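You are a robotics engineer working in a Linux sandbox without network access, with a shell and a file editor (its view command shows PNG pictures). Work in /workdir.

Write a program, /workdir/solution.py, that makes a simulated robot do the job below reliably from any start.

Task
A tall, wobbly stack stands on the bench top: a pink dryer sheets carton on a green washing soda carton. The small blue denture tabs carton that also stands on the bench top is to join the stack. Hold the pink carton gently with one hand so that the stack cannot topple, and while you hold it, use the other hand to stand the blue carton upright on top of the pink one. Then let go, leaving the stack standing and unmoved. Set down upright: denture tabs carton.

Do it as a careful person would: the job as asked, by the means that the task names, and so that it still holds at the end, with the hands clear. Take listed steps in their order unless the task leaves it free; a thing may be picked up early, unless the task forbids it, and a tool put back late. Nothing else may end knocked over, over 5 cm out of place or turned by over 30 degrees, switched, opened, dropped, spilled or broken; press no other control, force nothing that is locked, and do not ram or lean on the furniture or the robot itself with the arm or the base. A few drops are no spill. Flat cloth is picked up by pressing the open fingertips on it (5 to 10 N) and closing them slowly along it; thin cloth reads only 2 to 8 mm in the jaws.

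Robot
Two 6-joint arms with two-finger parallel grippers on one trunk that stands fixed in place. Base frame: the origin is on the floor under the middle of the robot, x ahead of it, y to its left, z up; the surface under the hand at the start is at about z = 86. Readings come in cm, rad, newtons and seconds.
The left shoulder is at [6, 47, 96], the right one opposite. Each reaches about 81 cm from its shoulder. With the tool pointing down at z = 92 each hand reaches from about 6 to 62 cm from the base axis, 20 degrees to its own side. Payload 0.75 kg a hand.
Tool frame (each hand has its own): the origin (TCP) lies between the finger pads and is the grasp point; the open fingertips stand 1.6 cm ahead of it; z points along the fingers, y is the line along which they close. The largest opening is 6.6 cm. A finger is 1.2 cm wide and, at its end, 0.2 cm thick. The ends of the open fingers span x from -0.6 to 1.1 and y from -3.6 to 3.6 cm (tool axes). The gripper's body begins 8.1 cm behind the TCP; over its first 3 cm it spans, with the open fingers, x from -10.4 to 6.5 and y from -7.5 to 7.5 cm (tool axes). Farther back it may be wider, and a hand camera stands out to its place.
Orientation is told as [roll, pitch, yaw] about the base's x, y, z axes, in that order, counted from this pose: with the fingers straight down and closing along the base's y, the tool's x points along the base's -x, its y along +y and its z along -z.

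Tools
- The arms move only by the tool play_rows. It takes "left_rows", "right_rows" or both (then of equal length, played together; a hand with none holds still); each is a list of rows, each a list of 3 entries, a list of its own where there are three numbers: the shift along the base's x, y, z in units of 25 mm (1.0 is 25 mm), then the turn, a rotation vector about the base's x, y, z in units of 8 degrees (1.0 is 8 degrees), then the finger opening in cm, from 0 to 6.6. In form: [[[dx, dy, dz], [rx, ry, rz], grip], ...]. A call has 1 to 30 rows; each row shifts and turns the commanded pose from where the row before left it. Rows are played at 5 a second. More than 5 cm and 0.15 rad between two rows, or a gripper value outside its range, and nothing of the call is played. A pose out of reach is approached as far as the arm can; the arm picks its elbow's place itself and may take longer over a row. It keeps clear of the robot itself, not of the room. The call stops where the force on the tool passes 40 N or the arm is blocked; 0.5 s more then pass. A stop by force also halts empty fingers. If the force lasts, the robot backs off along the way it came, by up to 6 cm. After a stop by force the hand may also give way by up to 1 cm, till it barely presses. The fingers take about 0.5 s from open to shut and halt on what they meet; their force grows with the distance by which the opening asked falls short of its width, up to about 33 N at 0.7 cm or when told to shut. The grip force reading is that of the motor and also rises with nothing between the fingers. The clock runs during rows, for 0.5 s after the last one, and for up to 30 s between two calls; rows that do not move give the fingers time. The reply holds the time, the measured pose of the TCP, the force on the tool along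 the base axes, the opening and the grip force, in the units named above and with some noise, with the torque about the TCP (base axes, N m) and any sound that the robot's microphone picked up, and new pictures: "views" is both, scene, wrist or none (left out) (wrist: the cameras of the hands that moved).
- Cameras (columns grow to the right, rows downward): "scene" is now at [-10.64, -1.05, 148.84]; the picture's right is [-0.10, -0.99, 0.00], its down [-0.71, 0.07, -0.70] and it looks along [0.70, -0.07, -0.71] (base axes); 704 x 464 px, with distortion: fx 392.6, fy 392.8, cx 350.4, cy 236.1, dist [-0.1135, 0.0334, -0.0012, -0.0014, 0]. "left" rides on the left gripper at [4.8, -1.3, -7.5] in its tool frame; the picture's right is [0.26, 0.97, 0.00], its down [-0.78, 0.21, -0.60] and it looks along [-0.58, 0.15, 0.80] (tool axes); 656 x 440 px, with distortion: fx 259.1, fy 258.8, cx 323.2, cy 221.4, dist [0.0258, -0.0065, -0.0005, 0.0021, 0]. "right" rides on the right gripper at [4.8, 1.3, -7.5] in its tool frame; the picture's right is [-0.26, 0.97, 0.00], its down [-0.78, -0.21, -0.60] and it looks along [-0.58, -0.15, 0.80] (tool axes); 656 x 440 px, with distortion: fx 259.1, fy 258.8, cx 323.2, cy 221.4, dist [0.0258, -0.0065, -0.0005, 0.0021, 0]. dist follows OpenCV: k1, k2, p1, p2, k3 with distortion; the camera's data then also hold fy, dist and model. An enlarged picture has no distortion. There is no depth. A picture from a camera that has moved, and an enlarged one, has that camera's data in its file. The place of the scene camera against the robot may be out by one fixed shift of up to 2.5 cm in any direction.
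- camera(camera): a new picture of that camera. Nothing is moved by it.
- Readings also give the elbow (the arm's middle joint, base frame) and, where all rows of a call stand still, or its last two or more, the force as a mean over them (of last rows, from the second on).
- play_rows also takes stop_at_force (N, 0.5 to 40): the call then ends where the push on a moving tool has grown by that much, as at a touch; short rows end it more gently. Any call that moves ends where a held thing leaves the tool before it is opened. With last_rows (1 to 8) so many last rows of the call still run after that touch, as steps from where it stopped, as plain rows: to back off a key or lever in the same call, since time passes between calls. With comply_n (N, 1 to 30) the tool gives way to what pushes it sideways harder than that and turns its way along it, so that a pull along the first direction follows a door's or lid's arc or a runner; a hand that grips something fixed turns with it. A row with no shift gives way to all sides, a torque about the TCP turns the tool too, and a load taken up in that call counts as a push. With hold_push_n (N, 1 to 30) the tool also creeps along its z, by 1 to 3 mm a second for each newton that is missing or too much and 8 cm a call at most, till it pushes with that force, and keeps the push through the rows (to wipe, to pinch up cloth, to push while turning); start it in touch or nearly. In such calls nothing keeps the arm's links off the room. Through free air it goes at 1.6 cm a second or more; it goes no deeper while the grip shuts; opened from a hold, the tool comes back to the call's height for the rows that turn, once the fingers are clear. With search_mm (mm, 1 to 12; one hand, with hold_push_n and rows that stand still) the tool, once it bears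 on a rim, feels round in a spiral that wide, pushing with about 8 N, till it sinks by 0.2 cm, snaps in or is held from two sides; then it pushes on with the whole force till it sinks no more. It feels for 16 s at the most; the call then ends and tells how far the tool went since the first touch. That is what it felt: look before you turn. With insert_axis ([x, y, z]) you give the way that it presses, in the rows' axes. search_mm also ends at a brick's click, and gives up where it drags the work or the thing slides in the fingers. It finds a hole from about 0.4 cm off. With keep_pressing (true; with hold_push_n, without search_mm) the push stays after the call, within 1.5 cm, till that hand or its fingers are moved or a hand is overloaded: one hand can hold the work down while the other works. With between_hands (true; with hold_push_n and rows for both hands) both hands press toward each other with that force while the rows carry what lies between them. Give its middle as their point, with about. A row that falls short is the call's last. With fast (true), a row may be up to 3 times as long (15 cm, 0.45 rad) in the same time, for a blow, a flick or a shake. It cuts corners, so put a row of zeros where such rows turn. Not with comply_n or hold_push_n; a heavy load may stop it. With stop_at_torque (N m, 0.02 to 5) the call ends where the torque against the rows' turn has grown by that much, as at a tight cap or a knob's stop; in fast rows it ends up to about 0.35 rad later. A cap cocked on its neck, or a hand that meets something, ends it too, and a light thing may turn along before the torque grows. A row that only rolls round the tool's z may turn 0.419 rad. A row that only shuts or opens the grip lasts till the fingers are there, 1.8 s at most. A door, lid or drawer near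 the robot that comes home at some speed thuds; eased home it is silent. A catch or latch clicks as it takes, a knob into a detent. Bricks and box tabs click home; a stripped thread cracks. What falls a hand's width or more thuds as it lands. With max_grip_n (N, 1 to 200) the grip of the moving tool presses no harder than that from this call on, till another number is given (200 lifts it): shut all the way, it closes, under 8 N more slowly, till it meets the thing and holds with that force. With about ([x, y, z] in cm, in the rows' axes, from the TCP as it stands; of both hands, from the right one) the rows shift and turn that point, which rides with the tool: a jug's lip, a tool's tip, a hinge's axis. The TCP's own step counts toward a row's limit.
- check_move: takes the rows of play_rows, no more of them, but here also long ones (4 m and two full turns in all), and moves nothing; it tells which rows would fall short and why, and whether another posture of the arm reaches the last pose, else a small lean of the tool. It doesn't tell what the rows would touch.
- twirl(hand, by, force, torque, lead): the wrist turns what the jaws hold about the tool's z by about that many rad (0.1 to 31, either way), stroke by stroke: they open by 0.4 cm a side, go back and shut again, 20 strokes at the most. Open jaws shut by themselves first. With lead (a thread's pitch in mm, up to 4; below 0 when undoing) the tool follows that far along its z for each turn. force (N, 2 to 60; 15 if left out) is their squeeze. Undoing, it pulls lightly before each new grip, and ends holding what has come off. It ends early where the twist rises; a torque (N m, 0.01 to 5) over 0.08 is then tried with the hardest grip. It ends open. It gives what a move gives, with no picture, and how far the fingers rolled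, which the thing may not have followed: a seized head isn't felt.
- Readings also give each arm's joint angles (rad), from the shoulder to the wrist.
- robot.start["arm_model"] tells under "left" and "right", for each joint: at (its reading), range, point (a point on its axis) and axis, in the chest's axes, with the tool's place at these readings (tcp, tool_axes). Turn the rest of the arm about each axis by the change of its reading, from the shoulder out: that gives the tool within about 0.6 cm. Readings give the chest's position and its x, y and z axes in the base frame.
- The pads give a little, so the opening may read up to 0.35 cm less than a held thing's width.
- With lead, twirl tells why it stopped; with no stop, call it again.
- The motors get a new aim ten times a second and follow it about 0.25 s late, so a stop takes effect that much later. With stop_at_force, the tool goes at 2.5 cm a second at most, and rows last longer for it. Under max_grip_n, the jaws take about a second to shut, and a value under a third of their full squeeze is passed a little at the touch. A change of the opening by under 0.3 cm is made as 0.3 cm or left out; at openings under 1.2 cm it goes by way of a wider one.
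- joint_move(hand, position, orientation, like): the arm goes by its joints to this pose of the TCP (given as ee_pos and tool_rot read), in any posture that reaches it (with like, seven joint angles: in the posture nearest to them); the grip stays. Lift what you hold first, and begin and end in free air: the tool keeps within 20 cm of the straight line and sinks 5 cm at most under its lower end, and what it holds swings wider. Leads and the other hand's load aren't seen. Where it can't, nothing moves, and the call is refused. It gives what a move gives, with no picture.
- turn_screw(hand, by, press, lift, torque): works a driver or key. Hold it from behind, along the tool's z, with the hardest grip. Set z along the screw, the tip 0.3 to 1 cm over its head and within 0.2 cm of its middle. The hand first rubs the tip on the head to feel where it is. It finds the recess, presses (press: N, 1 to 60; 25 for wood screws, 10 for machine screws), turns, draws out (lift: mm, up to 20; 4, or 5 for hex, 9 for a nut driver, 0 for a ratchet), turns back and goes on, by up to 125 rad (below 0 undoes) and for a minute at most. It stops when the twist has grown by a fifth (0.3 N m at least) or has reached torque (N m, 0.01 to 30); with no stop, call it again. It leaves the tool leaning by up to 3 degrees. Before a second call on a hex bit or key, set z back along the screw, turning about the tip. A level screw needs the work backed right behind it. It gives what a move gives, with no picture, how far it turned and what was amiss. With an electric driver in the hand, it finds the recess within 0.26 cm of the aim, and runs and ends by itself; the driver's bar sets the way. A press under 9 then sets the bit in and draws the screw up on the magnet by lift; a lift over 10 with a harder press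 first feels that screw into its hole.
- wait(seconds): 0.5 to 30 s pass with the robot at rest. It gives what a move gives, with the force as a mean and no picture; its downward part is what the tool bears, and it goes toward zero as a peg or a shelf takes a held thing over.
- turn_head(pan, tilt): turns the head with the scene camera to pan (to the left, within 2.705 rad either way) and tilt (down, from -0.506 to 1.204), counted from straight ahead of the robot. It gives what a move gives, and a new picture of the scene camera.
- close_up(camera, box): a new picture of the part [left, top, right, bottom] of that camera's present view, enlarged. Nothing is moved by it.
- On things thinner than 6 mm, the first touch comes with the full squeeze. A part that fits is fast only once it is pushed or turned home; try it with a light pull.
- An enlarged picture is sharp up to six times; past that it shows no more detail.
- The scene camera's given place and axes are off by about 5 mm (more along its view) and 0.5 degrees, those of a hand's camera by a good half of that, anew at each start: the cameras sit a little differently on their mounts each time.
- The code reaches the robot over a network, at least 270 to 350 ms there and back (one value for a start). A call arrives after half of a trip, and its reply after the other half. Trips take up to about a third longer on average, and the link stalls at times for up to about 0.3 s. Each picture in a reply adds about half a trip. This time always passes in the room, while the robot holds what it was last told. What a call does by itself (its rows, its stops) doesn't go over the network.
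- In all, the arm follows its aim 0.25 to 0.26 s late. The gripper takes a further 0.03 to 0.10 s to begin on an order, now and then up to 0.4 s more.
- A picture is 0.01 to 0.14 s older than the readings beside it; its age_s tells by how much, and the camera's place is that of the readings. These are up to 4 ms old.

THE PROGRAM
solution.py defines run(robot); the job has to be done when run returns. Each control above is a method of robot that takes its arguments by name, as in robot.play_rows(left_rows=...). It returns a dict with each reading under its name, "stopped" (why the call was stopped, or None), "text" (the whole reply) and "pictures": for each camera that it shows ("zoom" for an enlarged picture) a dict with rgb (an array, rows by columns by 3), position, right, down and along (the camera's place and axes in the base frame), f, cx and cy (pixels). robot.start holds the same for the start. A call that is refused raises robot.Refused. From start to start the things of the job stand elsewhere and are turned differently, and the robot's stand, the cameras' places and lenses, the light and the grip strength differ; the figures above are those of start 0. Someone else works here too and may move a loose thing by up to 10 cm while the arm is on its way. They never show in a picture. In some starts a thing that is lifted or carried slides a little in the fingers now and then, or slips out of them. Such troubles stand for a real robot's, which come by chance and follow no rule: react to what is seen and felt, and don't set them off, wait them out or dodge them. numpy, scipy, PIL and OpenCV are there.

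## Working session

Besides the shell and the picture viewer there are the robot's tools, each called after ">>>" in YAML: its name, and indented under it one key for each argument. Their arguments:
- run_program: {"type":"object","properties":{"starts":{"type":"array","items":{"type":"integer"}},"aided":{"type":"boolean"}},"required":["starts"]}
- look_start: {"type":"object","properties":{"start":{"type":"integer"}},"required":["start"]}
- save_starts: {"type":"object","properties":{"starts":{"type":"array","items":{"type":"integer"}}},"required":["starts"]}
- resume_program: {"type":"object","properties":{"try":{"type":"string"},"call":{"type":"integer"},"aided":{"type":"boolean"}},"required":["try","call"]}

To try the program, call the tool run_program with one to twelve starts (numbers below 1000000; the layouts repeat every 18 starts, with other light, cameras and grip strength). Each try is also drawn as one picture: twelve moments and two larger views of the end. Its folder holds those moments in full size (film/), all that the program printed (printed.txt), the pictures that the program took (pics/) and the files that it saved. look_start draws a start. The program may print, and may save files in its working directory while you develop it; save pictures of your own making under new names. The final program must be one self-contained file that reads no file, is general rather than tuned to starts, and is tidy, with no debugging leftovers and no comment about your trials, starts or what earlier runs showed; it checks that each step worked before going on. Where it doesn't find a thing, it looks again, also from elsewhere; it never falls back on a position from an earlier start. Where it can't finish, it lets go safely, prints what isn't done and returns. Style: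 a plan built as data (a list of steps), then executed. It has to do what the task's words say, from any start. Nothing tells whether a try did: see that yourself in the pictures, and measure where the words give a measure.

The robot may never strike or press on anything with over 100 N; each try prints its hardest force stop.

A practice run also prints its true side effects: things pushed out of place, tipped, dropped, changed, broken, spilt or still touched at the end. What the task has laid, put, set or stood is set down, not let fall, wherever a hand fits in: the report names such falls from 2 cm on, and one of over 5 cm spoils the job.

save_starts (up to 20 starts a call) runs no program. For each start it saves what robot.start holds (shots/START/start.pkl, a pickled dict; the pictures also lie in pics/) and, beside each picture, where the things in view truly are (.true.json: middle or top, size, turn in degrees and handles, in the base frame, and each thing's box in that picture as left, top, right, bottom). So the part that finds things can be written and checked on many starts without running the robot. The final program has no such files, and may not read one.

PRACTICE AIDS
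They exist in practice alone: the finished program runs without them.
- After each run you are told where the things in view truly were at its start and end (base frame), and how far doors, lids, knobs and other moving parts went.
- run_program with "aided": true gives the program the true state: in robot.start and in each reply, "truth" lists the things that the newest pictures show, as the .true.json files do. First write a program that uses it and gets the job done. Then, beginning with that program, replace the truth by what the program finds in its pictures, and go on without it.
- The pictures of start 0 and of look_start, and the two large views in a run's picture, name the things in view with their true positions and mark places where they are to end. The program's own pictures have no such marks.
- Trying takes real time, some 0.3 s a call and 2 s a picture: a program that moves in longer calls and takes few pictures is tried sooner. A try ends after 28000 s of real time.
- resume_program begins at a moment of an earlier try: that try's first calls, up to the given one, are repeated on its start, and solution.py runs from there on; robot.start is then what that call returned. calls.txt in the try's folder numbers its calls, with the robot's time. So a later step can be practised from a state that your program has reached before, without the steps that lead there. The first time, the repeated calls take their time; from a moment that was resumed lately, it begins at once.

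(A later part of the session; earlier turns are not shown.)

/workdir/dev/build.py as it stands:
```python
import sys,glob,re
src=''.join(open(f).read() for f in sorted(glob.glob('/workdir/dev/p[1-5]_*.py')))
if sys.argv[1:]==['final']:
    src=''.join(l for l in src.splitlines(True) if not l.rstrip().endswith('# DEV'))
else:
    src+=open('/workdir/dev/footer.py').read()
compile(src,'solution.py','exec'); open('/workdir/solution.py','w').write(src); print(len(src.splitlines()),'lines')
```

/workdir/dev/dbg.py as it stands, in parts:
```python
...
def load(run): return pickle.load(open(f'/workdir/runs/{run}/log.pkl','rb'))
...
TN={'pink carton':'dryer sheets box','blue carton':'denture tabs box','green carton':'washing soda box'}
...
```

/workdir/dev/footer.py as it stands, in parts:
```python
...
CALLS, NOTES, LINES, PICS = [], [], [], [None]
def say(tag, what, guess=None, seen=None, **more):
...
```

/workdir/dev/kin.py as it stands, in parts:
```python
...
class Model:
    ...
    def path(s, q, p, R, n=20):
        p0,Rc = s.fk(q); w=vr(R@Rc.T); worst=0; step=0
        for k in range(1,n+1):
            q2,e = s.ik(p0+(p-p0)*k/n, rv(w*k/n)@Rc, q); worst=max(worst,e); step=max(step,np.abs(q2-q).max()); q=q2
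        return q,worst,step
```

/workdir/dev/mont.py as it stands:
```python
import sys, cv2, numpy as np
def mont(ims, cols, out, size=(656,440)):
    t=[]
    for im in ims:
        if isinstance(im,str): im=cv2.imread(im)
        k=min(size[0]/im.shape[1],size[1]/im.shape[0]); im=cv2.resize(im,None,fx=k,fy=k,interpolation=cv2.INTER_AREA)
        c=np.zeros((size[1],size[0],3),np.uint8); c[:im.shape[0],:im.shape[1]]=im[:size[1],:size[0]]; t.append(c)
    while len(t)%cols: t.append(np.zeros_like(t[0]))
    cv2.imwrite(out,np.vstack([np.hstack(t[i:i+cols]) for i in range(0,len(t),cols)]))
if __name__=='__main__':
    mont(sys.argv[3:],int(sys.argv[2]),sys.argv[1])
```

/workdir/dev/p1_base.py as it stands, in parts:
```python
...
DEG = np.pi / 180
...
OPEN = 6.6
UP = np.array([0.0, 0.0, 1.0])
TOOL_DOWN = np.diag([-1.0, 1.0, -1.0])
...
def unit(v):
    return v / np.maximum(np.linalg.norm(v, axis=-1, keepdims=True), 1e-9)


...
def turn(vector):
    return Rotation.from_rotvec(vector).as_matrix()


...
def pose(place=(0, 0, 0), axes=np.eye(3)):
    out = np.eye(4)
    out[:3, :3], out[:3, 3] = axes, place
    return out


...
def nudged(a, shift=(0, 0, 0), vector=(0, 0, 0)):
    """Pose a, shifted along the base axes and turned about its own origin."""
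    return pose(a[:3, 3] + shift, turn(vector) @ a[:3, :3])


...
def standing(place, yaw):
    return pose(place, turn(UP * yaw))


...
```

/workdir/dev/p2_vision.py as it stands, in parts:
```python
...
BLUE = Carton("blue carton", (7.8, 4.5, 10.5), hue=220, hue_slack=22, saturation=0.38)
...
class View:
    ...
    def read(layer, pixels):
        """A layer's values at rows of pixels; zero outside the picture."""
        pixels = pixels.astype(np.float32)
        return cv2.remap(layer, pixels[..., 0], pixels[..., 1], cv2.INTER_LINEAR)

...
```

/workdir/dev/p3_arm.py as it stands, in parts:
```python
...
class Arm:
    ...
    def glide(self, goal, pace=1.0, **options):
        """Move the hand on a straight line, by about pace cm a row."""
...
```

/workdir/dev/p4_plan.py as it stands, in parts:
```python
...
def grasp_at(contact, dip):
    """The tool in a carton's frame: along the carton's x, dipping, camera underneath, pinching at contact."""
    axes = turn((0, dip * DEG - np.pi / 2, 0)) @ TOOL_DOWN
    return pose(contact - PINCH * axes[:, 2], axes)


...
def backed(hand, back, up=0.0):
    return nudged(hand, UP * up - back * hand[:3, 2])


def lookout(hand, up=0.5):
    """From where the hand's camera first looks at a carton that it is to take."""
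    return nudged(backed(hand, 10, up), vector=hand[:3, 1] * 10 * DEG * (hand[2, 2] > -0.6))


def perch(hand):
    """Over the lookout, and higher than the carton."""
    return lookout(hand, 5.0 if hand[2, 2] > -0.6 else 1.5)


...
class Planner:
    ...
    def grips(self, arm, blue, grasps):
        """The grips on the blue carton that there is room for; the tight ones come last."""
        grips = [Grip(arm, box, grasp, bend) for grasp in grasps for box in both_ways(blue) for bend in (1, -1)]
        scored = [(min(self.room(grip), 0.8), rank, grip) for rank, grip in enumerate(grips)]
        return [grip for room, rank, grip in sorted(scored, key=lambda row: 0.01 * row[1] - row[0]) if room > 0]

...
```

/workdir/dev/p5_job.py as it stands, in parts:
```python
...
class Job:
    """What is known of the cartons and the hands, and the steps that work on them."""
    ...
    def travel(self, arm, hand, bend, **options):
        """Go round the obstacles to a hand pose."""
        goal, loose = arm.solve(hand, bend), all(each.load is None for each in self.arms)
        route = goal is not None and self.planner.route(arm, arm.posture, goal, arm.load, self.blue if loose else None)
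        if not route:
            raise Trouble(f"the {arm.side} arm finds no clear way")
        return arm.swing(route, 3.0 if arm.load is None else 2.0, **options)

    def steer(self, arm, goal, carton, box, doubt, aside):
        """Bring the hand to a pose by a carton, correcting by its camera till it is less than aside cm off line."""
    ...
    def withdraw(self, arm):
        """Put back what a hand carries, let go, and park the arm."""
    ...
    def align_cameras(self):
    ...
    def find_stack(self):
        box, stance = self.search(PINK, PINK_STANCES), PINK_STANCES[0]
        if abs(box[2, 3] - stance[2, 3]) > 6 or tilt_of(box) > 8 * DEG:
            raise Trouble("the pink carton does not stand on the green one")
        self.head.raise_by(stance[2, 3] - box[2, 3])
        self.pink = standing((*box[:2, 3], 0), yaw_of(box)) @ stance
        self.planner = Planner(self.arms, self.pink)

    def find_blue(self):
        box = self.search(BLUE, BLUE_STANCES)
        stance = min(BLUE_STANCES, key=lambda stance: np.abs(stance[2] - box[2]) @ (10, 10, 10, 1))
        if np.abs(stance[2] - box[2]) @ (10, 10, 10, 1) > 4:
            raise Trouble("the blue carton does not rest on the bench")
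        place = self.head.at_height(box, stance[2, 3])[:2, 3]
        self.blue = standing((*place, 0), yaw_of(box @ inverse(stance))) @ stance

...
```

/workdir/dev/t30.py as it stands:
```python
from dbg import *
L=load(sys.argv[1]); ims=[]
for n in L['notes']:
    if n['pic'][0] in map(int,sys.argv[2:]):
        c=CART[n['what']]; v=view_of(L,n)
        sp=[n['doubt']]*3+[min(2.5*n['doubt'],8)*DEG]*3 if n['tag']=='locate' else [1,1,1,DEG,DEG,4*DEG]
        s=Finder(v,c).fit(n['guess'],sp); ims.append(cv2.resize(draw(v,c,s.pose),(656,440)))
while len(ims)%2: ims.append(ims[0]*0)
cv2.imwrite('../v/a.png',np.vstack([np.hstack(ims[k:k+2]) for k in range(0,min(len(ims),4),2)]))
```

View /workdir/runs/013_start48/film.png

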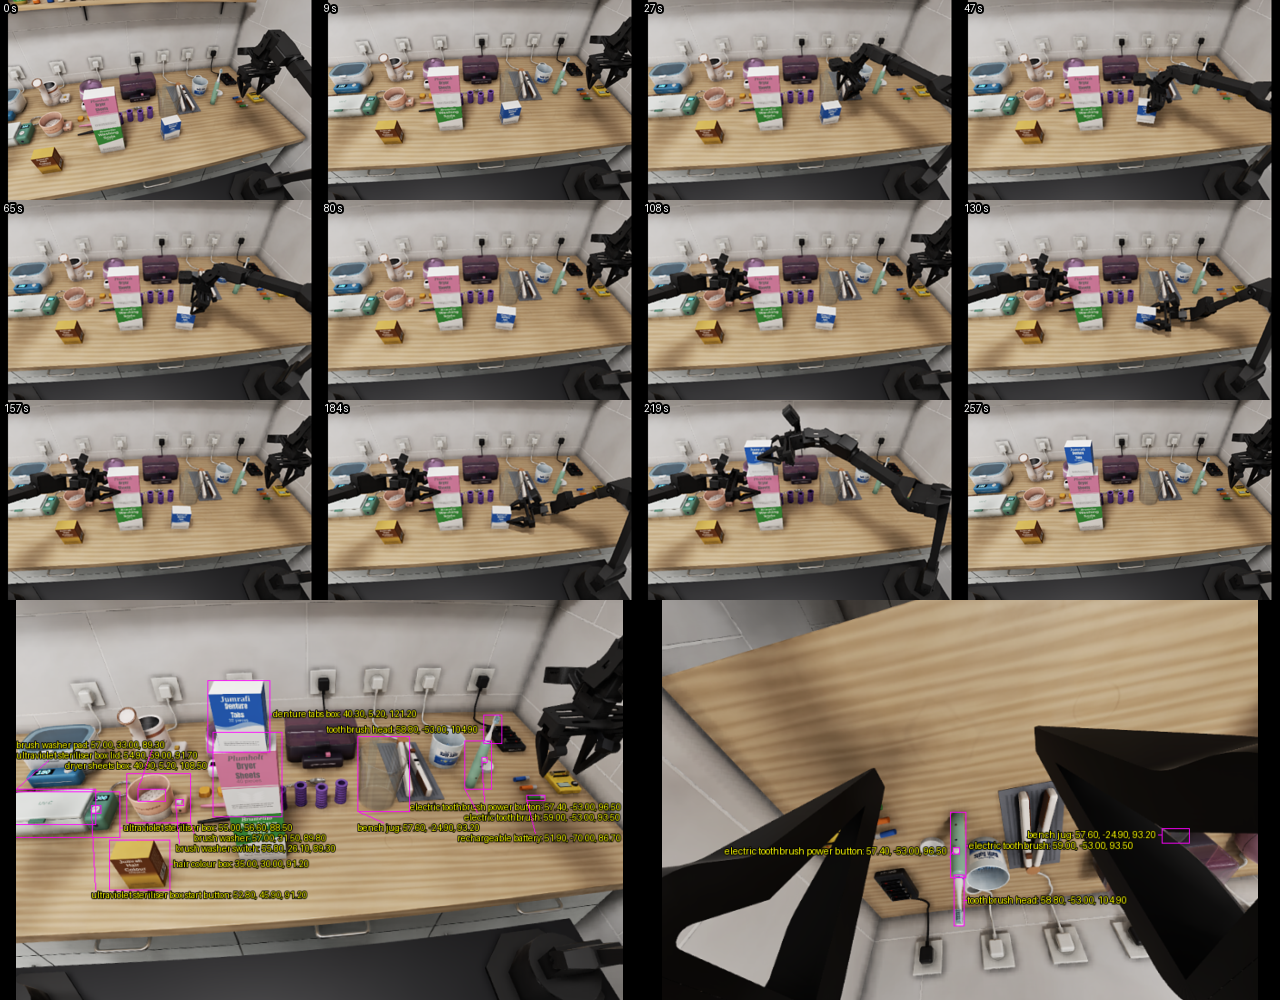

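```bash
cd /workdir/dev; cat > t35.py <<'EOF'
from dbg import *
import os
for d in sorted(sum((glob.glob(f'/workdir/runs/{a}_start*') for a in sys.argv[1:]),[])):
    L=load(os.path.basename(d)); last={}
    for k,(name,kw,r) in enumerate(L['calls']):
        for t in r.get('truth') or []:
            if t['name'] in TN.values() or 'centre' not in t or 'battery' in t['name']: continue
            now=(t['centre'],t.get('yaw'),t.get('tilt'))
            if t['name'] in last and last[t['name']][0]!=now: print(os.path.basename(d),k,name,t['name'],last[t['name']],now,t.get('size'))
            last[t['name']]=(now,k)
EOF
python3 t35.py 013 012 | head -30; grep -n "miss" ../runs/013_start48/log.txt | head -8; sed -n 1,30p ../runs/013_start48/calls.txt | cut -c1-120
```

```text
012_start13 7 play_rows make-up brush (([51.3, 9.0, 87.0], -86.0, 9), 7) ([56.2, 9.0, 87.0], -95.0, 9) [14.8, 2.2, 2.2]
012_start13 7 play_rows wax block (([62.0, 16.0, 86.7], -90.0, 0), 7) ([62.0, 11.0, 86.7], -70.0, 0) [3.4, 3.4, 1.4]
012_start13 8 play_rows make-up brush (([56.2, 9.0, 87.0], -95.0, 9), 7) ([51.3, 9.0, 87.0], -86.0, 9) [14.8, 2.2, 2.2]
012_start13 8 play_rows make-up brush (([51.3, 9.0, 87.0], -86.0, 9), 8) ([56.2, 9.0, 87.0], -95.0, 9) [14.8, 2.2, 2.2]
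012_start13 8 play_rows wax block (([62.0, 11.0, 86.7], -70.0, 0), 7) ([62.0, 16.0, 86.7], -90.0, 0) [3.4, 3.4, 1.4]
012_start13 8 play_rows wax block (([62.0, 16.0, 86.7], -90.0, 0), 8) ([62.0, 11.0, 86.7], -70.0, 0) [3.4, 3.4, 1.4]
012_start13 9 close_up make-up brush (([56.2, 9.0, 87.0], -95.0, 9), 8) ([51.3, 9.0, 87.0], -86.0, 9) [14.8, 2.2, 2.2]
012_start13 9 close_up make-up brush (([51.3, 9.0, 87.0], -86.0, 9), 9) ([56.2, 9.0, 87.0], -95.0, 9) [14.8, 2.2, 2.2]
012_start13 9 close_up wax block (([62.0, 11.0, 86.7], -70.0, 0), 8) ([62.0, 16.0, 86.7], -90.0, 0) [3.4, 3.4, 1.4]
012_start13 9 close_up wax block (([62.0, 16.0, 86.7], -90.0, 0), 9) ([62.0, 11.0, 86.7], -70.0, 0) [3.4, 3.4, 1.4]
012_start13 10 play_rows make-up brush (([56.2, 9.0, 87.0], -95.0, 9), 9) ([51.3, 9.0, 87.0], -86.0, 9) [14.8, 2.2, 2.2]
012_start13 10 play_rows make-up brush (([51.3, 9.0, 87.0], -86.0, 9), 10) ([56.2, 9.0, 87.0], -95.0, 9) [14.8, 2.2, 2.2]
012_start13 10 play_rows wax block (([62.0, 11.0, 86.7], -70.0, 0), 9) ([62.0, 16.0, 86.7], -90.0, 0) [3.4, 3.4, 1.4]
012_start13 10 play_rows wax block (([62.0, 16.0, 86.7], -90.0, 0), 10) ([62.0, 11.0, 86.7], -70.0, 0) [3.4, 3.4, 1.4]
012_start13 11 play_rows make-up brush (([56.2, 9.0, 87.0], -95.0, 9), 10) ([51.3, 9.0, 87.0], -86.0, 9) [14.8, 2.2, 2.2]
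012_start13 11 play_rows make-up brush (([51.3, 9.0, 87.0], -86.0, 9), 11) ([56.2, 9.0, 87.0], -95.0, 9) [14.8, 2.2, 2.2]
012_start13 11 play_rows wax block (([62.0, 11.0, 86.7], -70.0, 0), 11) ([62.0, 16.0, 86.7], -90.0, 0) [3.4, 3.4, 1.4]
012_start13 11 play_rows heated roller (([56.2, -9.7, 89.0], -90.0, 0), 11) ([55.0, -14.9, 89.0], -90.0, 0) [3.2, 3.2, 6.1]
012_start13 12 play_rows make-up brush (([56.2, 9.0, 87.0], -95.0, 9), 11) ([51.3, 9.0, 87.0], -86.0, 9) [14.8, 2.2, 2.2]
012_start13 12 play_rows make-up brush (([51.3, 9.0, 87.0], -86.0, 9), 12) ([56.2, 9.0, 87.0], -95.0, 9) [14.8, 2.2, 2.2]
012_start13 12 play_rows heated roller (([55.0, -14.9, 89.0], -90.0, 0), 11) ([56.2, -9.7, 89.0], -90.0, 0) [3.2, 3.2, 6.1]
012_start13 12 play_rows wax block (([62.0, 16.0, 86.7], -90.0, 0), 11) ([62.0, 11.0, 86.7], -70.0, 0) [3.4, 3.4, 1.4]
012_start13 12 play_rows heated roller (([56.2, -9.7, 89.0], -90.0, 0), 12) ([55.0, -14.9, 89.0], -90.0, 0) [3.2, 3.2, 6.1]
012_start13 12 play_rows wax block (([62.0, 11.0, 86.7], -70.0, 0), 12) ([62.0, 16.0, 86.7], -90.0, 0) [3.4, 3.4, 1.4]
012_start13 12 play_rows heated roller (([55.0, -14.9, 89.0], -90.0, 0), 12) ([56.2, -20.1, 89.0], -90.0, 0) [3.2, 3.2, 6.1]
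012_start13 13 play_rows make-up brush (([56.2, 9.0, 87.0], -95.0, 9), 12) ([51.3, 9.0, 87.0], -86.0, 9) [14.8, 2.2, 2.2]
012_start13 13 play_rows make-up brush (([51.3, 9.0, 87.0], -86.0, 9), 13) ([56.2, 9.0, 87.0], -95.0, 9) [14.8, 2.2, 2.2]
012_start13 13 play_rows heated roller (([56.2, -20.1, 89.0], -90.0, 0), 12) ([56.2, -9.7, 89.0], -90.0, 0) [3.2, 3.2, 6.1]
012_start13 13 play_rows heated roller (([56.2, -9.7, 89.0], -90.0, 0), 13) ([55.0, -14.9, 89.0], -90.0, 0) [3.2, 3.2, 6.1]
012_start13 13 play_rows wax block (([62.0, 16.0, 86.7], -90.0, 0), 12) ([62.0, 11.0, 86.7], -70.0, 0) [3.4, 3.4, 1.4]
18:[10]   miss [-1.89  0.73  0.32] [ 0.7 -1.7  1.2] off [-1.05  1.82  0.37] tw [ 0.7 -1.6  1. ]
20:[11]   miss [ 0.12  0.02 -0.04] [ 0.4 -0.2 -0.4] off [-1.06  1.77  0.29] tw [ 1.1 -1.9  0.9]
22:[12]   miss [-0.08 -0.04  0.  ] [ 0.1 -0.1  0.1] off [-1.07  1.74  0.3 ] tw [ 1.1 -1.9  0.8]
24:[13]   miss [0.02 0.01 0.08] [ 0.  -0.3 -0.2] off [-1.08  1.78  0.25] tw [ 1.  -2.1  0.7]
26:[14]   miss [-0.19 -0.31 -0.57] [ 0.4 -1.2 -0.1] off [-1.09  1.76  0.23] tw [ 0.9 -2.2  0.6]
36:[20]   lower depth 0.7 miss [ 0.   -0.03  0.04]
38:[21]   lower depth 1.3 miss [0.13 0.06 0.4 ]
39:[22]   lower depth 1.9 miss [0.18 0.16 0.71]
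1 1.4 s turn_head
2 5.0 s close_up
3 6.0 s close_up
4 7.0 s close_up
5 8.9 s turn_head
6 13.8 s close_up
7 14.9 s close_up
8 21.1 s play_rows
9 21.4 s close_up
10 24.0 s play_rows
11 26.8 s play_rows
12 29.7 s play_rows
13 32.6 s play_rows
14 35.3 s play_rows
15 39.7 s play_rows
16 42.5 s play_rows
17 46.6 s play_rows
18 47.5 s close_up
19 50.4 s play_rows
20 52.8 s play_rows
21 54.7 s play_rows
22 56.7 s play_rows
23 57.9 s play_rows
24 59.1 s play_rows
25 62.6 s play_rows
26 65.4 s play_rows
27 68.4 s play_rows
28 72.9 s play_rows
29 74.3 s turn_head
30 79.2 s close_upTraceback (most recent call last):
  File "/workdir/dev/t35.py", line 9, in <module>
    if t['name'] in last and last[t['name']][0]!=now: print(os.path.basename(d),k,name,t['name'],last[t['name']],now,t.get('size'))
                                                      ~~~~~^^^^^^^^^^^^^^^^^^^^^^^^^^^^^^^^^^^^^^^^^^^^^^^^^^^^^^^^^^^^^^^^^^^^^^^^
BrokenPipeError: [Errno 32] Broken pipe
```

```bash
cd /workdir/dev; cat > t35.py <<'EOF'
from dbg import *
import os
# things other than the cartons that moved during a run
for d in sorted(sum((glob.glob(f'/workdir/runs/{a}_start*') for a in sys.argv[1:]),[])):
    L=load(os.path.basename(d)); seen={}
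    for k,(name,kw,r) in enumerate(L['calls']):
        for t in r.get('truth') or []:
            if t['name'] in TN.values() or 'centre' not in t: continue
            c=np.array(t['centre']); S=seen.setdefault(t['name'],[])
            near=[s for s in S if np.linalg.norm(s[0]-c)<2.5]
            if not near: S.append([c,k,t.get('yaw')]); continue
            s=min(near,key=lambda s:np.linalg.norm(s[0]-c))
            if np.linalg.norm(s[0]-c)>0.05: print(os.path.basename(d),s[1],'->',k,name,t['name'],s[0],c,t.get('size')); s[0]=c
            s[1]=k
EOF
python3 t35.py 013 012 008 | head -30
```

```text
013_start48 12 -> 13 play_rows bench jug [ 57.5 -25.   93.2] [ 57.6 -24.9  93.3] [17.3, 12.0, 14.5]
013_start48 13 -> 14 play_rows bench jug [ 57.6 -24.9  93.3] [ 57.6 -24.9  93.2] [17.3, 12.0, 14.5]
```

```bash
cd /workdir/dev
python3 - <<'EOF'
s=open('build.py').read()
s=s.replace("compile(src,","if sys.argv[1:2]==['x']: src+='\\n'+open(sys.argv[2]).read()\ncompile(src,")
open('build.py','w').write(s)
EOF
cat > x1.py <<'EOF'
def _run(robot):
    job = Job(robot); job.align_cameras(); job.find_stack(); job.find_blue()
    arm = job.arms[0]
    grip = job.planner.grips(arm, job.blue, [grasp_at((0, 0, 2.8), 72)])[0]
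    hand = grip.box @ grip.grasp
    job.travel(arm, perch(hand), grip.bend)
    job.steer(arm, lookout(hand), BLUE, grip.box, 2.0, 0.9)
    job.steer(arm, backed(hand, 6), BLUE, grip.box, 0.8, 0.4)
    corner = np.array([BLUE.half[0], BLUE.half[1], 0])
    inward = unit(np.array([-1.0, -1.0, 0]))
    contact = corner + 1.9 * inward + UP * 3.2
    grasp = standing(contact, np.pi / 4) @ grasp_at((0, 0, 0), 90)
    goal = grip.box @ grasp
    job.steer(arm, backed(goal, 5), BLUE, grip.box, 0.8, 0.4)
    job.steer(arm, goal, BLUE, grip.box, 0.4, 0.3)
    r = arm.grip(0, 5); print("width", arm.width)
    robot.camera(camera="right")
    r = arm.glide(backed(arm.hand, 0, 2), 0.5, views="both"); print("width", arm.width)
EOF
cd ..; python3 dev/build.py x dev/x1.py
```

```text
1339 lines
```

>>> run_program:
  starts: [39]
  aided: true

```text
start 39: the program ran to its end; ended at 27 s after 10 calls; force stops 0; side effects: none; picture: runs/014_start39/film.png
truly, at the start (base frame, cm): dryer sheets box middle [41.0, 5.0, 108.5], turned -90.0 degrees; denture tabs box middle [33.0, -25.1, 91.2], turned -178.0 degrees; hair colour box middle [35.0, 30.0, 91.2], turned -90.0 degrees; toothbrush head middle [58.8, -53.0, 104.9], turned -90.0 degrees; ultraviolet steriliser box start button middle [52.8, 45.9, 91.2], slid to -0.0 (shut 0.0, open 0.3); electric toothbrush power button middle [57.4, -53.0, 96.5], slid to -0.0 (shut 0.0, open 0.3); ultraviolet steriliser box lid middle [54.9, 59.0, 91.7], turned to -0.0 degrees (shut 0.0, open 100.0); electric toothbrush middle [59.0, -53.0, 93.5], turned -90.0 degrees; ultraviolet steriliser box middle [55.0, 56.6, 88.5], turned -90.0 degrees; brush washer pad middle [57.0, 33.0, 89.3], turned to 0.0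 degrees (shut 0.0, open 360.0); brush washer middle [57.0, 31.5, 89.8], turned -90.0 degrees; bench jug middle [57.5, -25.0, 93.2], turned 0.0 degrees; brush washer switch middle [55.8, 26.1, 89.3], slid to 0.0 (shut 0.0, open 1.8); rechargeable battery middle [51.9, -70.0, 86.7], turned -94.0 degrees
truly, at the end (base frame, cm): dryer sheets box middle [41.0, 5.0, 108.5], turned -90.0 degrees; denture tabs box middle [33.0, -25.1, 91.2], turned -178.0 degrees; bench jug middle [57.5, -25.0, 93.2], turned 0.0 degrees; heated roller middle [56.2, -15.1, 89.0], turned -90.0 degrees; heated roller middle [55.0, -9.9, 89.0], turned -90.0 degrees; hair colour box middle [35.0, 30.0, 91.2], turned -90.0 degrees; washing soda box middle [41.0, 5.0, 93.5], turned -90.0 degrees; heated roller middle [56.2, -4.7, 89.0], turned -90.0 degrees; bench third top drawer middle [45.6, -12.0, 72.2], slid to 0.0 (shut 0.0, open 40.0); heated roller middle [55.0, 0.5, 89.0], turned -90.0 degrees; ultraviolet steriliser box start button middle [52.8, 45.9, 91.2], slid to -0.0 (shut 0.0, open 0.3); straightener arm middle [66.3, -35.3, 87.8], turned to 9.0 degrees (shut 0.0, open 9.0); teaspoon middle [63.0, -5.0, 86.7], turned -86.0 degrees; ultraviolet steriliser box lid middle [54.9, 59.0, 91.7], turned to -0.0 degrees (shut 0.0, open 100.0); silicone heat mat middle [67.5, -37.0, 86.1], turned -90.0 degrees; toothbrush head middle [58.8, -53.0, 104.9], turned -90.0 degrees
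truly, parts that move: ultraviolet steriliser box start button slides from 0 (shut) to 3 (open) mm: -0 at the start, -0 to -0 on the way, -0 at the end; electric toothbrush power button slides from 0 (shut) to 3 (open) mm: -0 at the start, -0 to -0 on the way, -0 at the end; ultraviolet steriliser box lid turns from 0 (shut) to 100 (open) degrees: -0 at the start, -0 to -0 on the way, -0 at the end; brush washer pad turns from 0 (shut) to 360 (open) degrees: 0 at the start, 0 to 0 on the way, 0 at the end; brush washer switch slides from 0 (shut) to 18 (open) mm: 0 at the start, 0 to 0 on the way, 0 at the end; bench third top drawer slides from 0 (shut) to 400 (open) mm: 0 at the start, 0 to 0 on the way, 0 at the end; straightener arm turns from 0 (shut) to 9 (open) degrees: 9 at the start, 9 to 9 on the way, 9 at the end
Traceback (most recent call last):
  File "solution.py", line 1314, in run
    _run(Logged(robot))
    ~~~~^^^^^^^^^^^^^^^
  File "solution.py", line 1335, in _run
    job.steer(arm, backed(goal, 5), BLUE, grip.box, 0.8, 0.4)
    ~~~~~~~~~^^^^^^^^^^^^^^^^^^^^^^^^^^^^^^^^^^^^^^^^^^^^^^^^
  File "solution.py", line 1001, in steer
    raise Trouble(f"the {arm.side} hand does not see the {carton.name} before it")
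<run_path>.Trouble: the right hand does not see the blue carton before it

calls 10 time 26.7
```

```bash
cd /workdir; cut -c1-170 runs/014_start39/log.txt | head -30; cd dev; python3 t30.py 014_start39 8 9
```

```text
[0] mount right True
[0] mount left True
[1]     truth dryer ([41.0, 5.0, 108.5], -90.0, 0)
[1]     truth dentu ([33.0, -25.1, 91.2], -178.0, 0)
[2] inspect pink carton d [ 0.02 -0.06 -0.1 ] [-0.1  0.2 -0. ] s 0.68 m 0.90 zoom
[3] inspect pink carton d [ 0.04 -0.06 -0.12] [-0.1  0.2 -0. ] s 0.70 m 0.90 zoom
[4] inspect pink carton d [-0.03 -0.07 -0.07] [-0.   0.2  0. ] s 0.69 m 0.90 zoom
[6] inspect blue carton d [-0.03 -0.08 -0.12] [-0.1  0.  -0.3] s 0.96 m 0.82 zoom
[7]     truth washi ([41.0, 5.0, 93.5], -90.0, 0)
[8] locate blue carton d [-0.55 -1.06 -0.04] [-1.  -1.2  0.6] s 0.85 m 0.74 right
[8]   miss [-0.73  0.69  0.3 ] [ 0.9  1.2 -0.7] off [0.83 0.86 0.11] tw [ 1.   1.2 -0.6]
[9] locate blue carton d [0.04 0.03 0.04] [ 0.  -0.   0.2] s 0.83 m 0.77 right
[9]   miss [ 0.11 -0.14  0.04] [-0.  -0.1 -0.2] off [0.8  0.84 0.07] tw [ 0.9  1.2 -0.8]
[10] locate blue carton d [-0.21 -0.14 -0.02] [-0.9  0.9 -0.2] s 0.80 m 0.30 right
[10] locate blue carton d [-0.23 -0.19 -0.01] [-1.5  1.1 -0.2] s 0.78 m 0.30 right
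Traceback (most recent call last):
  File "solution.py", line 1314, in run
    _run(Logged(robot))
    ~~~~^^^^^^^^^^^^^^^
  File "solution.py", line 1335, in _run
    job.steer(arm, backed(goal, 5), BLUE, grip.box, 0.8, 0.4)
    ~~~~~~~~~^^^^^^^^^^^^^^^^^^^^^^^^^^^^^^^^^^^^^^^^^^^^^^^^
  File "solution.py", line 1001, in steer
    raise Trouble(f"the {arm.side} hand does not see the {carton.name} before it")
<run_path>.Trouble: the right hand does not see the blue carton before it
```

View /workdir/v/a.png

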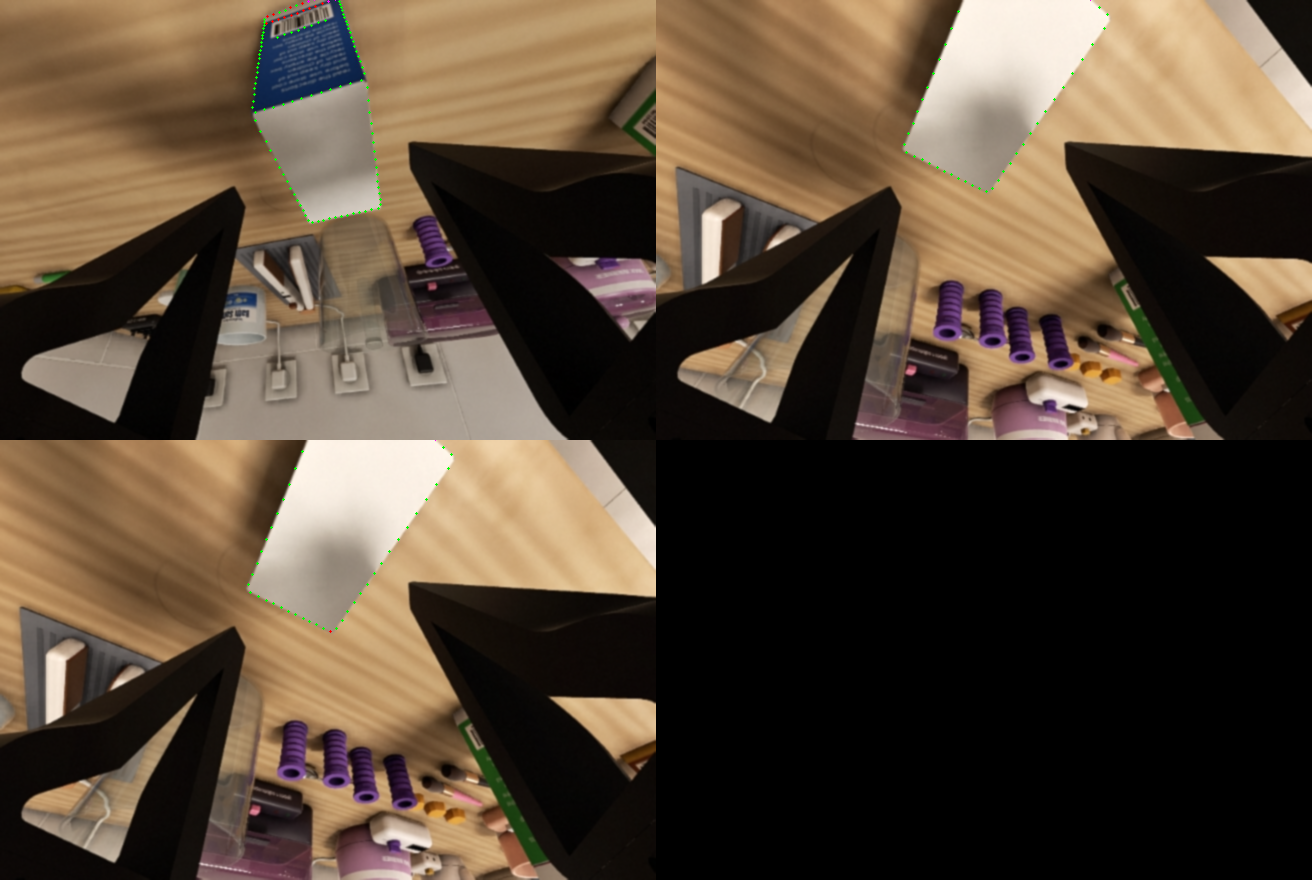

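```bash
cd /workdir; python3 - <<'EOF'
s=open('dev/x1.py').read()
s=s.replace("job.steer(arm, backed(goal, 5), BLUE, grip.box, 0.8, 0.4)","arm.glide(backed(goal, 5))").replace("job.steer(arm, goal, BLUE, grip.box, 0.4, 0.3)","arm.glide(goal, views='wrist')")
open('dev/x1.py','w').write(s)
EOF
python3 dev/build.py x dev/x1.py
```

```text
1339 lines
```

>>> run_program:
  starts: [39]
  aided: true

```text
start 39: the program ran to its end; ended at 40 s after 14 calls; force stops 0; side effects: none; picture: runs/015_start39/film.png
truly, at the start (base frame, cm): dryer sheets box middle [41.0, 5.0, 108.5], turned -90.0 degrees; denture tabs box middle [33.0, -25.1, 91.2], turned -178.0 degrees; hair colour box middle [35.0, 30.0, 91.2], turned -90.0 degrees; toothbrush head middle [58.8, -53.0, 104.9], turned -90.0 degrees; ultraviolet steriliser box start button middle [52.8, 45.9, 91.2], slid to -0.0 (shut 0.0, open 0.3); electric toothbrush power button middle [57.4, -53.0, 96.5], slid to -0.0 (shut 0.0, open 0.3); ultraviolet steriliser box lid middle [54.9, 59.0, 91.7], turned to -0.0 degrees (shut 0.0, open 100.0); electric toothbrush middle [59.0, -53.0, 93.5], turned -90.0 degrees; ultraviolet steriliser box middle [55.0, 56.6, 88.5], turned -90.0 degrees; brush washer pad middle [57.0, 33.0, 89.3], turned to 0.0 degrees (shut 0.0, open 360.0); brush washer middle [57.0, 31.5, 89.8], turned -90.0 degrees; bench jug middle [57.5, -25.0, 93.2], turned 0.0 degrees; brush washer switch middle [55.8, 26.1, 89.3], slid to 0.0 (shut 0.0, open 1.8); rechargeable battery middle [51.9, -70.0, 86.7], turned -94.0 degrees
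truly, at the end (base frame, cm): dryer sheets box middle [41.0, 5.0, 108.5], turned -90.0 degrees; denture tabs box middle [30.8, -27.3, 91.2], turned 180.0 degrees; bench jug middle [57.5, -25.0, 93.2], turned 0.0 degrees; heated roller middle [56.2, -15.1, 89.0], turned -90.0 degrees; heated roller middle [55.0, -9.9, 89.0], turned -90.0 degrees; heated roller middle [56.2, -4.7, 89.0], turned -90.0 degrees; bench third top drawer middle [45.6, -12.0, 72.2], slid to 0.0 (shut 0.0, open 40.0); washing soda box middle [41.0, 5.0, 93.5], turned -90.0 degrees; hair colour box middle [35.0, 30.0, 91.2], turned -90.0 degrees; heated roller middle [55.0, 0.5, 89.0], turned -90.0 degrees; ultraviolet steriliser box start button middle [52.8, 45.9, 91.2], slid to -0.0 (shut 0.0, open 0.3); teaspoon middle [63.0, -5.0, 86.7], turned -86.0 degrees; straightener arm middle [66.3, -35.3, 87.8], turned to 9.0 degrees (shut 0.0, open 9.0); silicone heat mat middle [67.5, -37.0, 86.1], turned -90.0 degrees; ultraviolet steriliser box lid middle [54.9, 59.0, 91.7], turned to -0.0 degrees (shut 0.0, open 100.0); hair straightener middle [67.5, -38.0, 87.8], turned -90.0 degrees
truly, parts that move: ultraviolet steriliser box start button slides from 0 (shut) to 3 (open) mm: -0 at the start, -0 to -0 on the way, -0 at the end; electric toothbrush power button slides from 0 (shut) to 3 (open) mm: -0 at the start, -0 to -0 on the way, -0 at the end; ultraviolet steriliser box lid turns from 0 (shut) to 100 (open) degrees: -0 at the start, -0 to -0 on the way, -0 at the end; brush washer pad turns from 0 (shut) to 360 (open) degrees: 0 at the start, 0 to 0 on the way, 0 at the end; brush washer switch slides from 0 (shut) to 18 (open) mm: 0 at the start, 0 to 0 on the way, 0 at the end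; bench third top drawer slides from 0 (shut) to 400 (open) mm: 0 at the start, 0 to 0 on the way, 0 at the end; straightener arm turns from 0 (shut) to 9 (open) degrees: 9 at the start, 9 to 9 on the way, 9 at the end
width 0.0
width 0.0
calls 14 time 39.9
```

```bash
cd /workdir
cat > dev/x2.py <<'EOF'
def tips_at(point, az, dip):
    axes = turn(UP * az) @ turn((0, dip * DEG - np.pi / 2, 0)) @ TOOL_DOWN
    return pose(point - 1.7 * axes[:, 2], axes)

def topple(job):
    arm = job.arms[0]
    box = job.blue
    way = box[:3, 1] * np.sign(box[:3, 1] @ (box[:3, 3] - (6, -47, 96)))
    az = np.arctan2(way[1], way[0])
    hand = tips_at(box[:3, 3] - way * 3 + UP * 4.0, az, 45)
    job.travel(arm, perch(hand), 1)
    job.steer(arm, lookout(hand), BLUE, box, 2.0, 0.9)
    job.steer(arm, hand, BLUE, box, 0.8, 0.5)
    arm.glide(nudged(hand, way * 6.0), 0.5)
    arm.glide(backed(arm.hand, 8, 3))
    job.withdraw(arm)

def _run(robot):
    job = Job(robot); job.align_cameras(); job.find_stack(); job.find_blue()
    topple(job)
    print("toppled at call", len(CALLS))
    job.find_blue()
    print(job.blue.round(2))
    arm, box = job.arms[0], job.blue
    way = box[:3, 0] * np.sign(box[:3, 0] @ (1, 0, 0))
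    az = np.arctan2(way[1], way[0])
    touch = box[:3, 3] - way * BLUE.half[0] + UP * 1.3
    hand = tips_at(touch, az, 50)
    job.travel(arm, perch(hand), 1)
    job.steer(arm, lookout(hand), BLUE, box, 2.0, 0.9)
    job.steer(arm, backed(hand, 3), BLUE, box, 0.8, 0.5)
    job.steer(arm, nudged(hand, -0.7 * way), BLUE, box, 0.3, 0.3)
    arm.glide(nudged(hand, 0.5 * way), 0.3)
    pivot = box[:3, 3] + way * BLUE.half[0] - UP * BLUE.half[1]
    for angle in (8, 16, 24, 36, 48, 60, 72):
        point = pivot + turn(np.cross(UP, way) * angle * DEG) @ (touch - pivot) + way * (0.5 + min(angle, 30) / 30 * 2.0)
        arm.glide(tips_at(point, az, 50), 0.4, learn=False, views="both")
        say("  roll", f"{angle} {(arm.hand[:3, 3] - tips_at(point, az, 50)[:3, 3]).round(2)}")
    arm.glide(backed(arm.hand, 6, 2), views="both")
EOF
python3 dev/build.py x dev/x2.py
```

```text
1360 lines
```

>>> run_program:
  starts: [39]
  aided: true

```text
start 39: the program ran to its end; ended at 91 s after 31 calls; force stops 0; side effects: toiletry tipped; picture: runs/016_start39/film.png
truly, at the start (base frame, cm): dryer sheets box middle [41.0, 5.0, 108.5], turned -90.0 degrees; denture tabs box middle [33.0, -25.1, 91.2], turned -178.0 degrees; hair colour box middle [35.0, 30.0, 91.2], turned -90.0 degrees; toothbrush head middle [58.8, -53.0, 104.9], turned -90.0 degrees; ultraviolet steriliser box start button middle [52.8, 45.9, 91.2], slid to -0.0 (shut 0.0, open 0.3); electric toothbrush power button middle [57.4, -53.0, 96.5], slid to -0.0 (shut 0.0, open 0.3); ultraviolet steriliser box lid middle [54.9, 59.0, 91.7], turned to -0.0 degrees (shut 0.0, open 100.0); electric toothbrush middle [59.0, -53.0, 93.5], turned -90.0 degrees; ultraviolet steriliser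 box middle [55.0, 56.6, 88.5], turned -90.0 degrees; brush washer pad middle [57.0, 33.0, 89.3], turned to 0.0 degrees (shut 0.0, open 360.0); brush washer middle [57.0, 31.5, 89.8], turned -90.0 degrees; bench jug middle [57.5, -25.0, 93.2], turned 0.0 degrees; brush washer switch middle [55.8, 26.1, 89.3], slid to 0.0 (shut 0.0, open 1.8); rechargeable battery middle [51.9, -70.0, 86.7], turned -94.0 degrees
truly, at the end (base frame, cm): dryer sheets box middle [41.0, 5.0, 108.5], turned -90.0 degrees; denture tabs box middle [34.8, -17.3, 88.2], turned -178.0 degrees; bench jug middle [57.5, -25.0, 93.2], turned 0.0 degrees; washing soda box middle [41.0, 5.0, 93.5], turned -90.0 degrees; heated roller middle [56.2, -15.1, 89.0], turned -90.0 degrees; heated roller middle [55.0, -9.9, 89.0], turned -90.0 degrees; heated roller middle [56.2, -4.7, 89.0], turned -90.0 degrees; heated roller middle [55.0, 0.5, 89.0], turned -90.0 degrees; hair colour box middle [35.0, 30.0, 91.2], turned -90.0 degrees; bench third top drawer middle [45.6, -12.0, 72.2], slid to 0.0 (shut 0.0, open 40.0); teaspoon middle [63.0, -5.0, 86.7], turned -86.0 degrees; ultraviolet steriliser box start button middle [52.8, 45.9, 91.2], slid to -0.0 (shut 0.0, open 0.3); ultraviolet steriliser box lid middle [54.9, 59.0, 91.7], turned to -0.0 degrees (shut 0.0, open 100.0); make-up brush middle [51.3, 14.0, 87.0], turned -86.0 degrees; roller heater switch middle [71.2, -13.5, 90.0], slid to 0.0 (shut 0.0, open 1.8); ultraviolet steriliser box middle [55.0, 56.6, 88.5], turned -90.0 degrees
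truly, parts that move: ultraviolet steriliser box start button slides from 0 (shut) to 3 (open) mm: -0 at the start, -0 to -0 on the way, -0 at the end; electric toothbrush power button slides from 0 (shut) to 3 (open) mm: -0 at the start, -0 to -0 on the way, -0 at the end; ultraviolet steriliser box lid turns from 0 (shut) to 100 (open) degrees: -0 at the start, -0 to -0 on the way, -0 at the end; brush washer pad turns from 0 (shut) to 360 (open) degrees: 0 at the start, 0 to 0 on the way, 0 at the end; brush washer switch slides from 0 (shut) to 18 (open) mm: 0 at the start, 0 to 0 on the way, 0 at the end; straightener arm turns from 0 (shut) to 9 (open) degrees: 9 at the start, 9 to 9 on the way, 9 at the end; hair straightener heat slider slides from 0 (shut) to 24 (open) mm: 0 at the start, 0 to 0 on the way, 0 at the end; bench third top drawer slides from 0 (shut) to 400 (open) mm: 0 at the start, 0 to 0 on the way, 0 at the end
toppled at call 14
[[ -1.     0.    -0.04  33.69]
 [ -0.04  -0.     1.   -16.47]
 [  0.     1.     0.    88.25]
 [  0.     0.     0.     1.  ]]
calls 31 time 90.8
```

```bash
cd /workdir; grep -v "locate" runs/016_start39/log.txt | cut -c1-150 | tail -42
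```

```text
[0] mount right True
[0] mount left True
[1]     truth dryer ([41.0, 5.0, 108.5], -90.0, 0)
[1]     truth dentu ([33.0, -25.1, 91.2], -178.0, 0)
[2] inspect pink carton d [ 0.02 -0.06 -0.1 ] [-0.1  0.2 -0. ] s 0.68 m 0.90 zoom
[3] inspect pink carton d [ 0.04 -0.06 -0.12] [-0.1  0.2 -0. ] s 0.70 m 0.90 zoom
[4] inspect pink carton d [-0.03 -0.07 -0.07] [-0.   0.2  0. ] s 0.69 m 0.90 zoom
[6] inspect blue carton d [-0.03 -0.08 -0.12] [-0.   0.  -0.3] s 0.96 m 0.82 zoom
[8]   miss [-0.9  -1.27  0.14] [ 0.6 -0.5 -0.6] off [1.18 0.81 0.44] tw [ 0.6 -0.2 -1. ]
[9]   miss [-0.17  0.25 -0.1 ] [-0.2 -0.8  0.1] off [1.1  0.84 0.44] tw [ 0.5 -0.5 -1.2]
[10]     truth washi ([41.0, 5.0, 93.5], -90.0, 0)
[10]   miss [0.27 0.01 0.1 ] [-0.2  0.6  0.2] off [1.19 0.76 0.28] tw [ 0.3 -0.  -1.1]
[11]     truth dentu ([32.8, -17.3, 88.2], -178.0, 90)
[16] inspect blue carton d [-0.28  0.01  0.23] [0.2 0.3 0. ] s 0.92 m 0.83 zoom
[17] inspect blue carton d [-0.31  0.01  0.28] [0.1 0.3 0. ] s 0.91 m 0.83 zoom
[18] inspect blue carton d [-0.29  0.01  0.25] [0.2 0.3 0. ] s 0.90 m 0.83 zoom
[20]   miss [-0.28  0.54  0.36] [ 0.2  1.2 -0. ] off [ 0.58  0.49 -0.04] tw [ 0.3  1.2 -0. ]
[21]   miss [-0.22 -0.13  0.2 ] [ 0.1 -0.4 -0.5] off [ 0.69  0.5  -0.15] tw [ 0.2  0.9 -0.4]
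[22]   miss [-0.07 -0.15 -0.08] [ 0.2 -0.1 -0.1] off [ 0.73  0.46 -0.14] tw [ 0.3  1.  -0.4]
[23]     truth dentu ([33.6, -17.3, 88.2], -178.0, 90)
[24]     truth dentu ([34.6, -17.3, 88.2], -178.0, 90)
[24]   roll 8 [ 0.02 -0.12 -0.17]
[25]     truth dentu ([34.8, -17.3, 88.2], -178.0, 90)
[25]   roll 16 [ 0.01 -0.05 -0.25]
[26]   roll 24 [ 0.05  0.   -0.17]
[27]   roll 36 [0.02 0.02 0.08]
[28]   roll 48 [-0.09 -0.09 -0.1 ]
[29]   roll 60 [ 0.09 -0.02 -0.1 ]
[30]   roll 72 [ 0.04 -0.07 -0.12]
```

View /workdir/runs/016_start39/film.png

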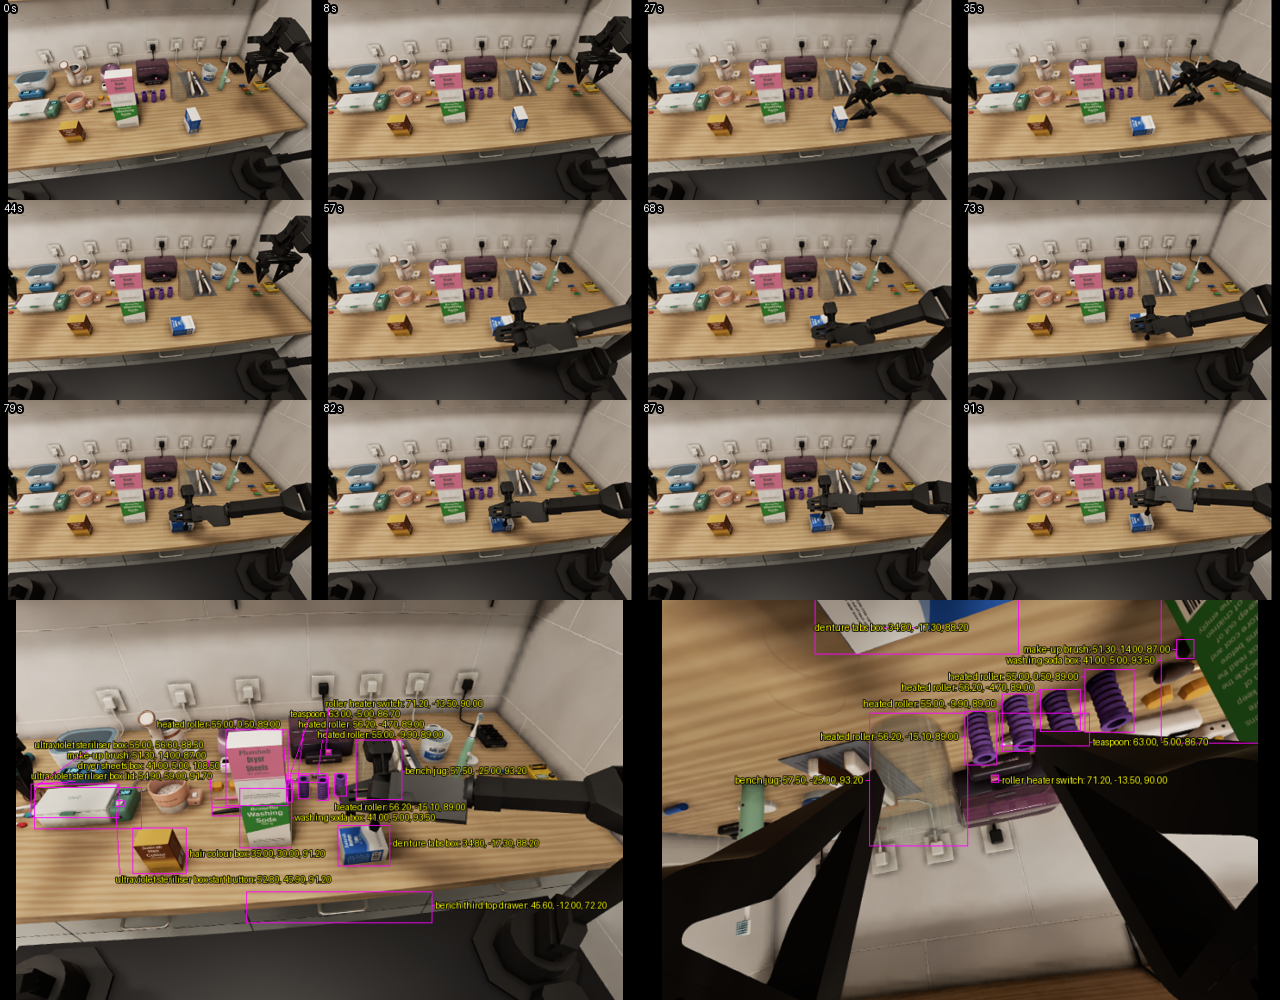

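```bash
cd /workdir
python3 - <<'EOF'
s=open('dev/x2.py').read()
s=s[:s.index("    arm, box = job.arms[0], job.blue\n    way = box[:3, 0]")]
s+='''    arm, box = job.arms[0], job.blue
    PRESS, SQUEEZE = 0.9, 4
    way = box[:3, 0] * np.sign(box[:3, 0] @ (1, 0, 0))
    edge = np.cross(UP, way)
    touch = box[:3, 3] - way * BLUE.half[0] + UP * (BLUE.half[1] - 1.1)
    ahead = edge * np.sign(edge[1])
    hand = tips_at(touch + way * OPEN / 2, np.arctan2(ahead[1], ahead[0]), 75)
    hand = pose(touch, turn(-edge * 10 * DEG)) @ pose(-touch) @ hand
    job.travel(arm, nudged(hand, UP * 10), 1)
    job.steer(arm, nudged(hand, UP * 7 - 0.7 * way), BLUE, box, 2.0, 0.9)
    job.steer(arm, nudged(hand, UP * 2.5 - 0.7 * way), BLUE, box, 0.8, 0.4)
    job.steer(arm, nudged(hand, UP * 0.4 - 0.7 * way), BLUE, box, 0.3, 0.4)
    arm.glide(nudged(hand, UP * 0.4 + 0.4 * way), 0.3)
    hand = nudged(hand, 0.4 * way)
    r = arm.glide(nudged(hand, -UP * PRESS), 0.3, learn=False, views="both")
    say("  press", f"{(arm.hand[:3, 3] - hand[:3, 3]).round(2)} {r['right_contact_force']}")
    arm.grip(0, SQUEEZE)
    say("  squeeze", f"{arm.width}")
    pivot = box[:3, 3] + way * (BLUE.half[0] + 0.4) - UP * BLUE.half[1]
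    for angle in (6, 12, 20, 30, 40, 52, 64):
        rolled = pose(pivot, turn(edge * angle * DEG)) @ pose(-pivot) @ hand
        r = arm.glide(nudged(rolled, -UP * PRESS), 0.4, learn=False, views="both")
        say("  roll", f"{angle} {(arm.hand[:3, 3] - rolled[:3, 3]).round(2)} {r['right_contact_force']} w {arm.width}")
        if angle >= 40: break
'''
open('dev/x3.py','w').write(s)
EOF
python3 dev/build.py x dev/x3.py
```

```text
1368 lines
```

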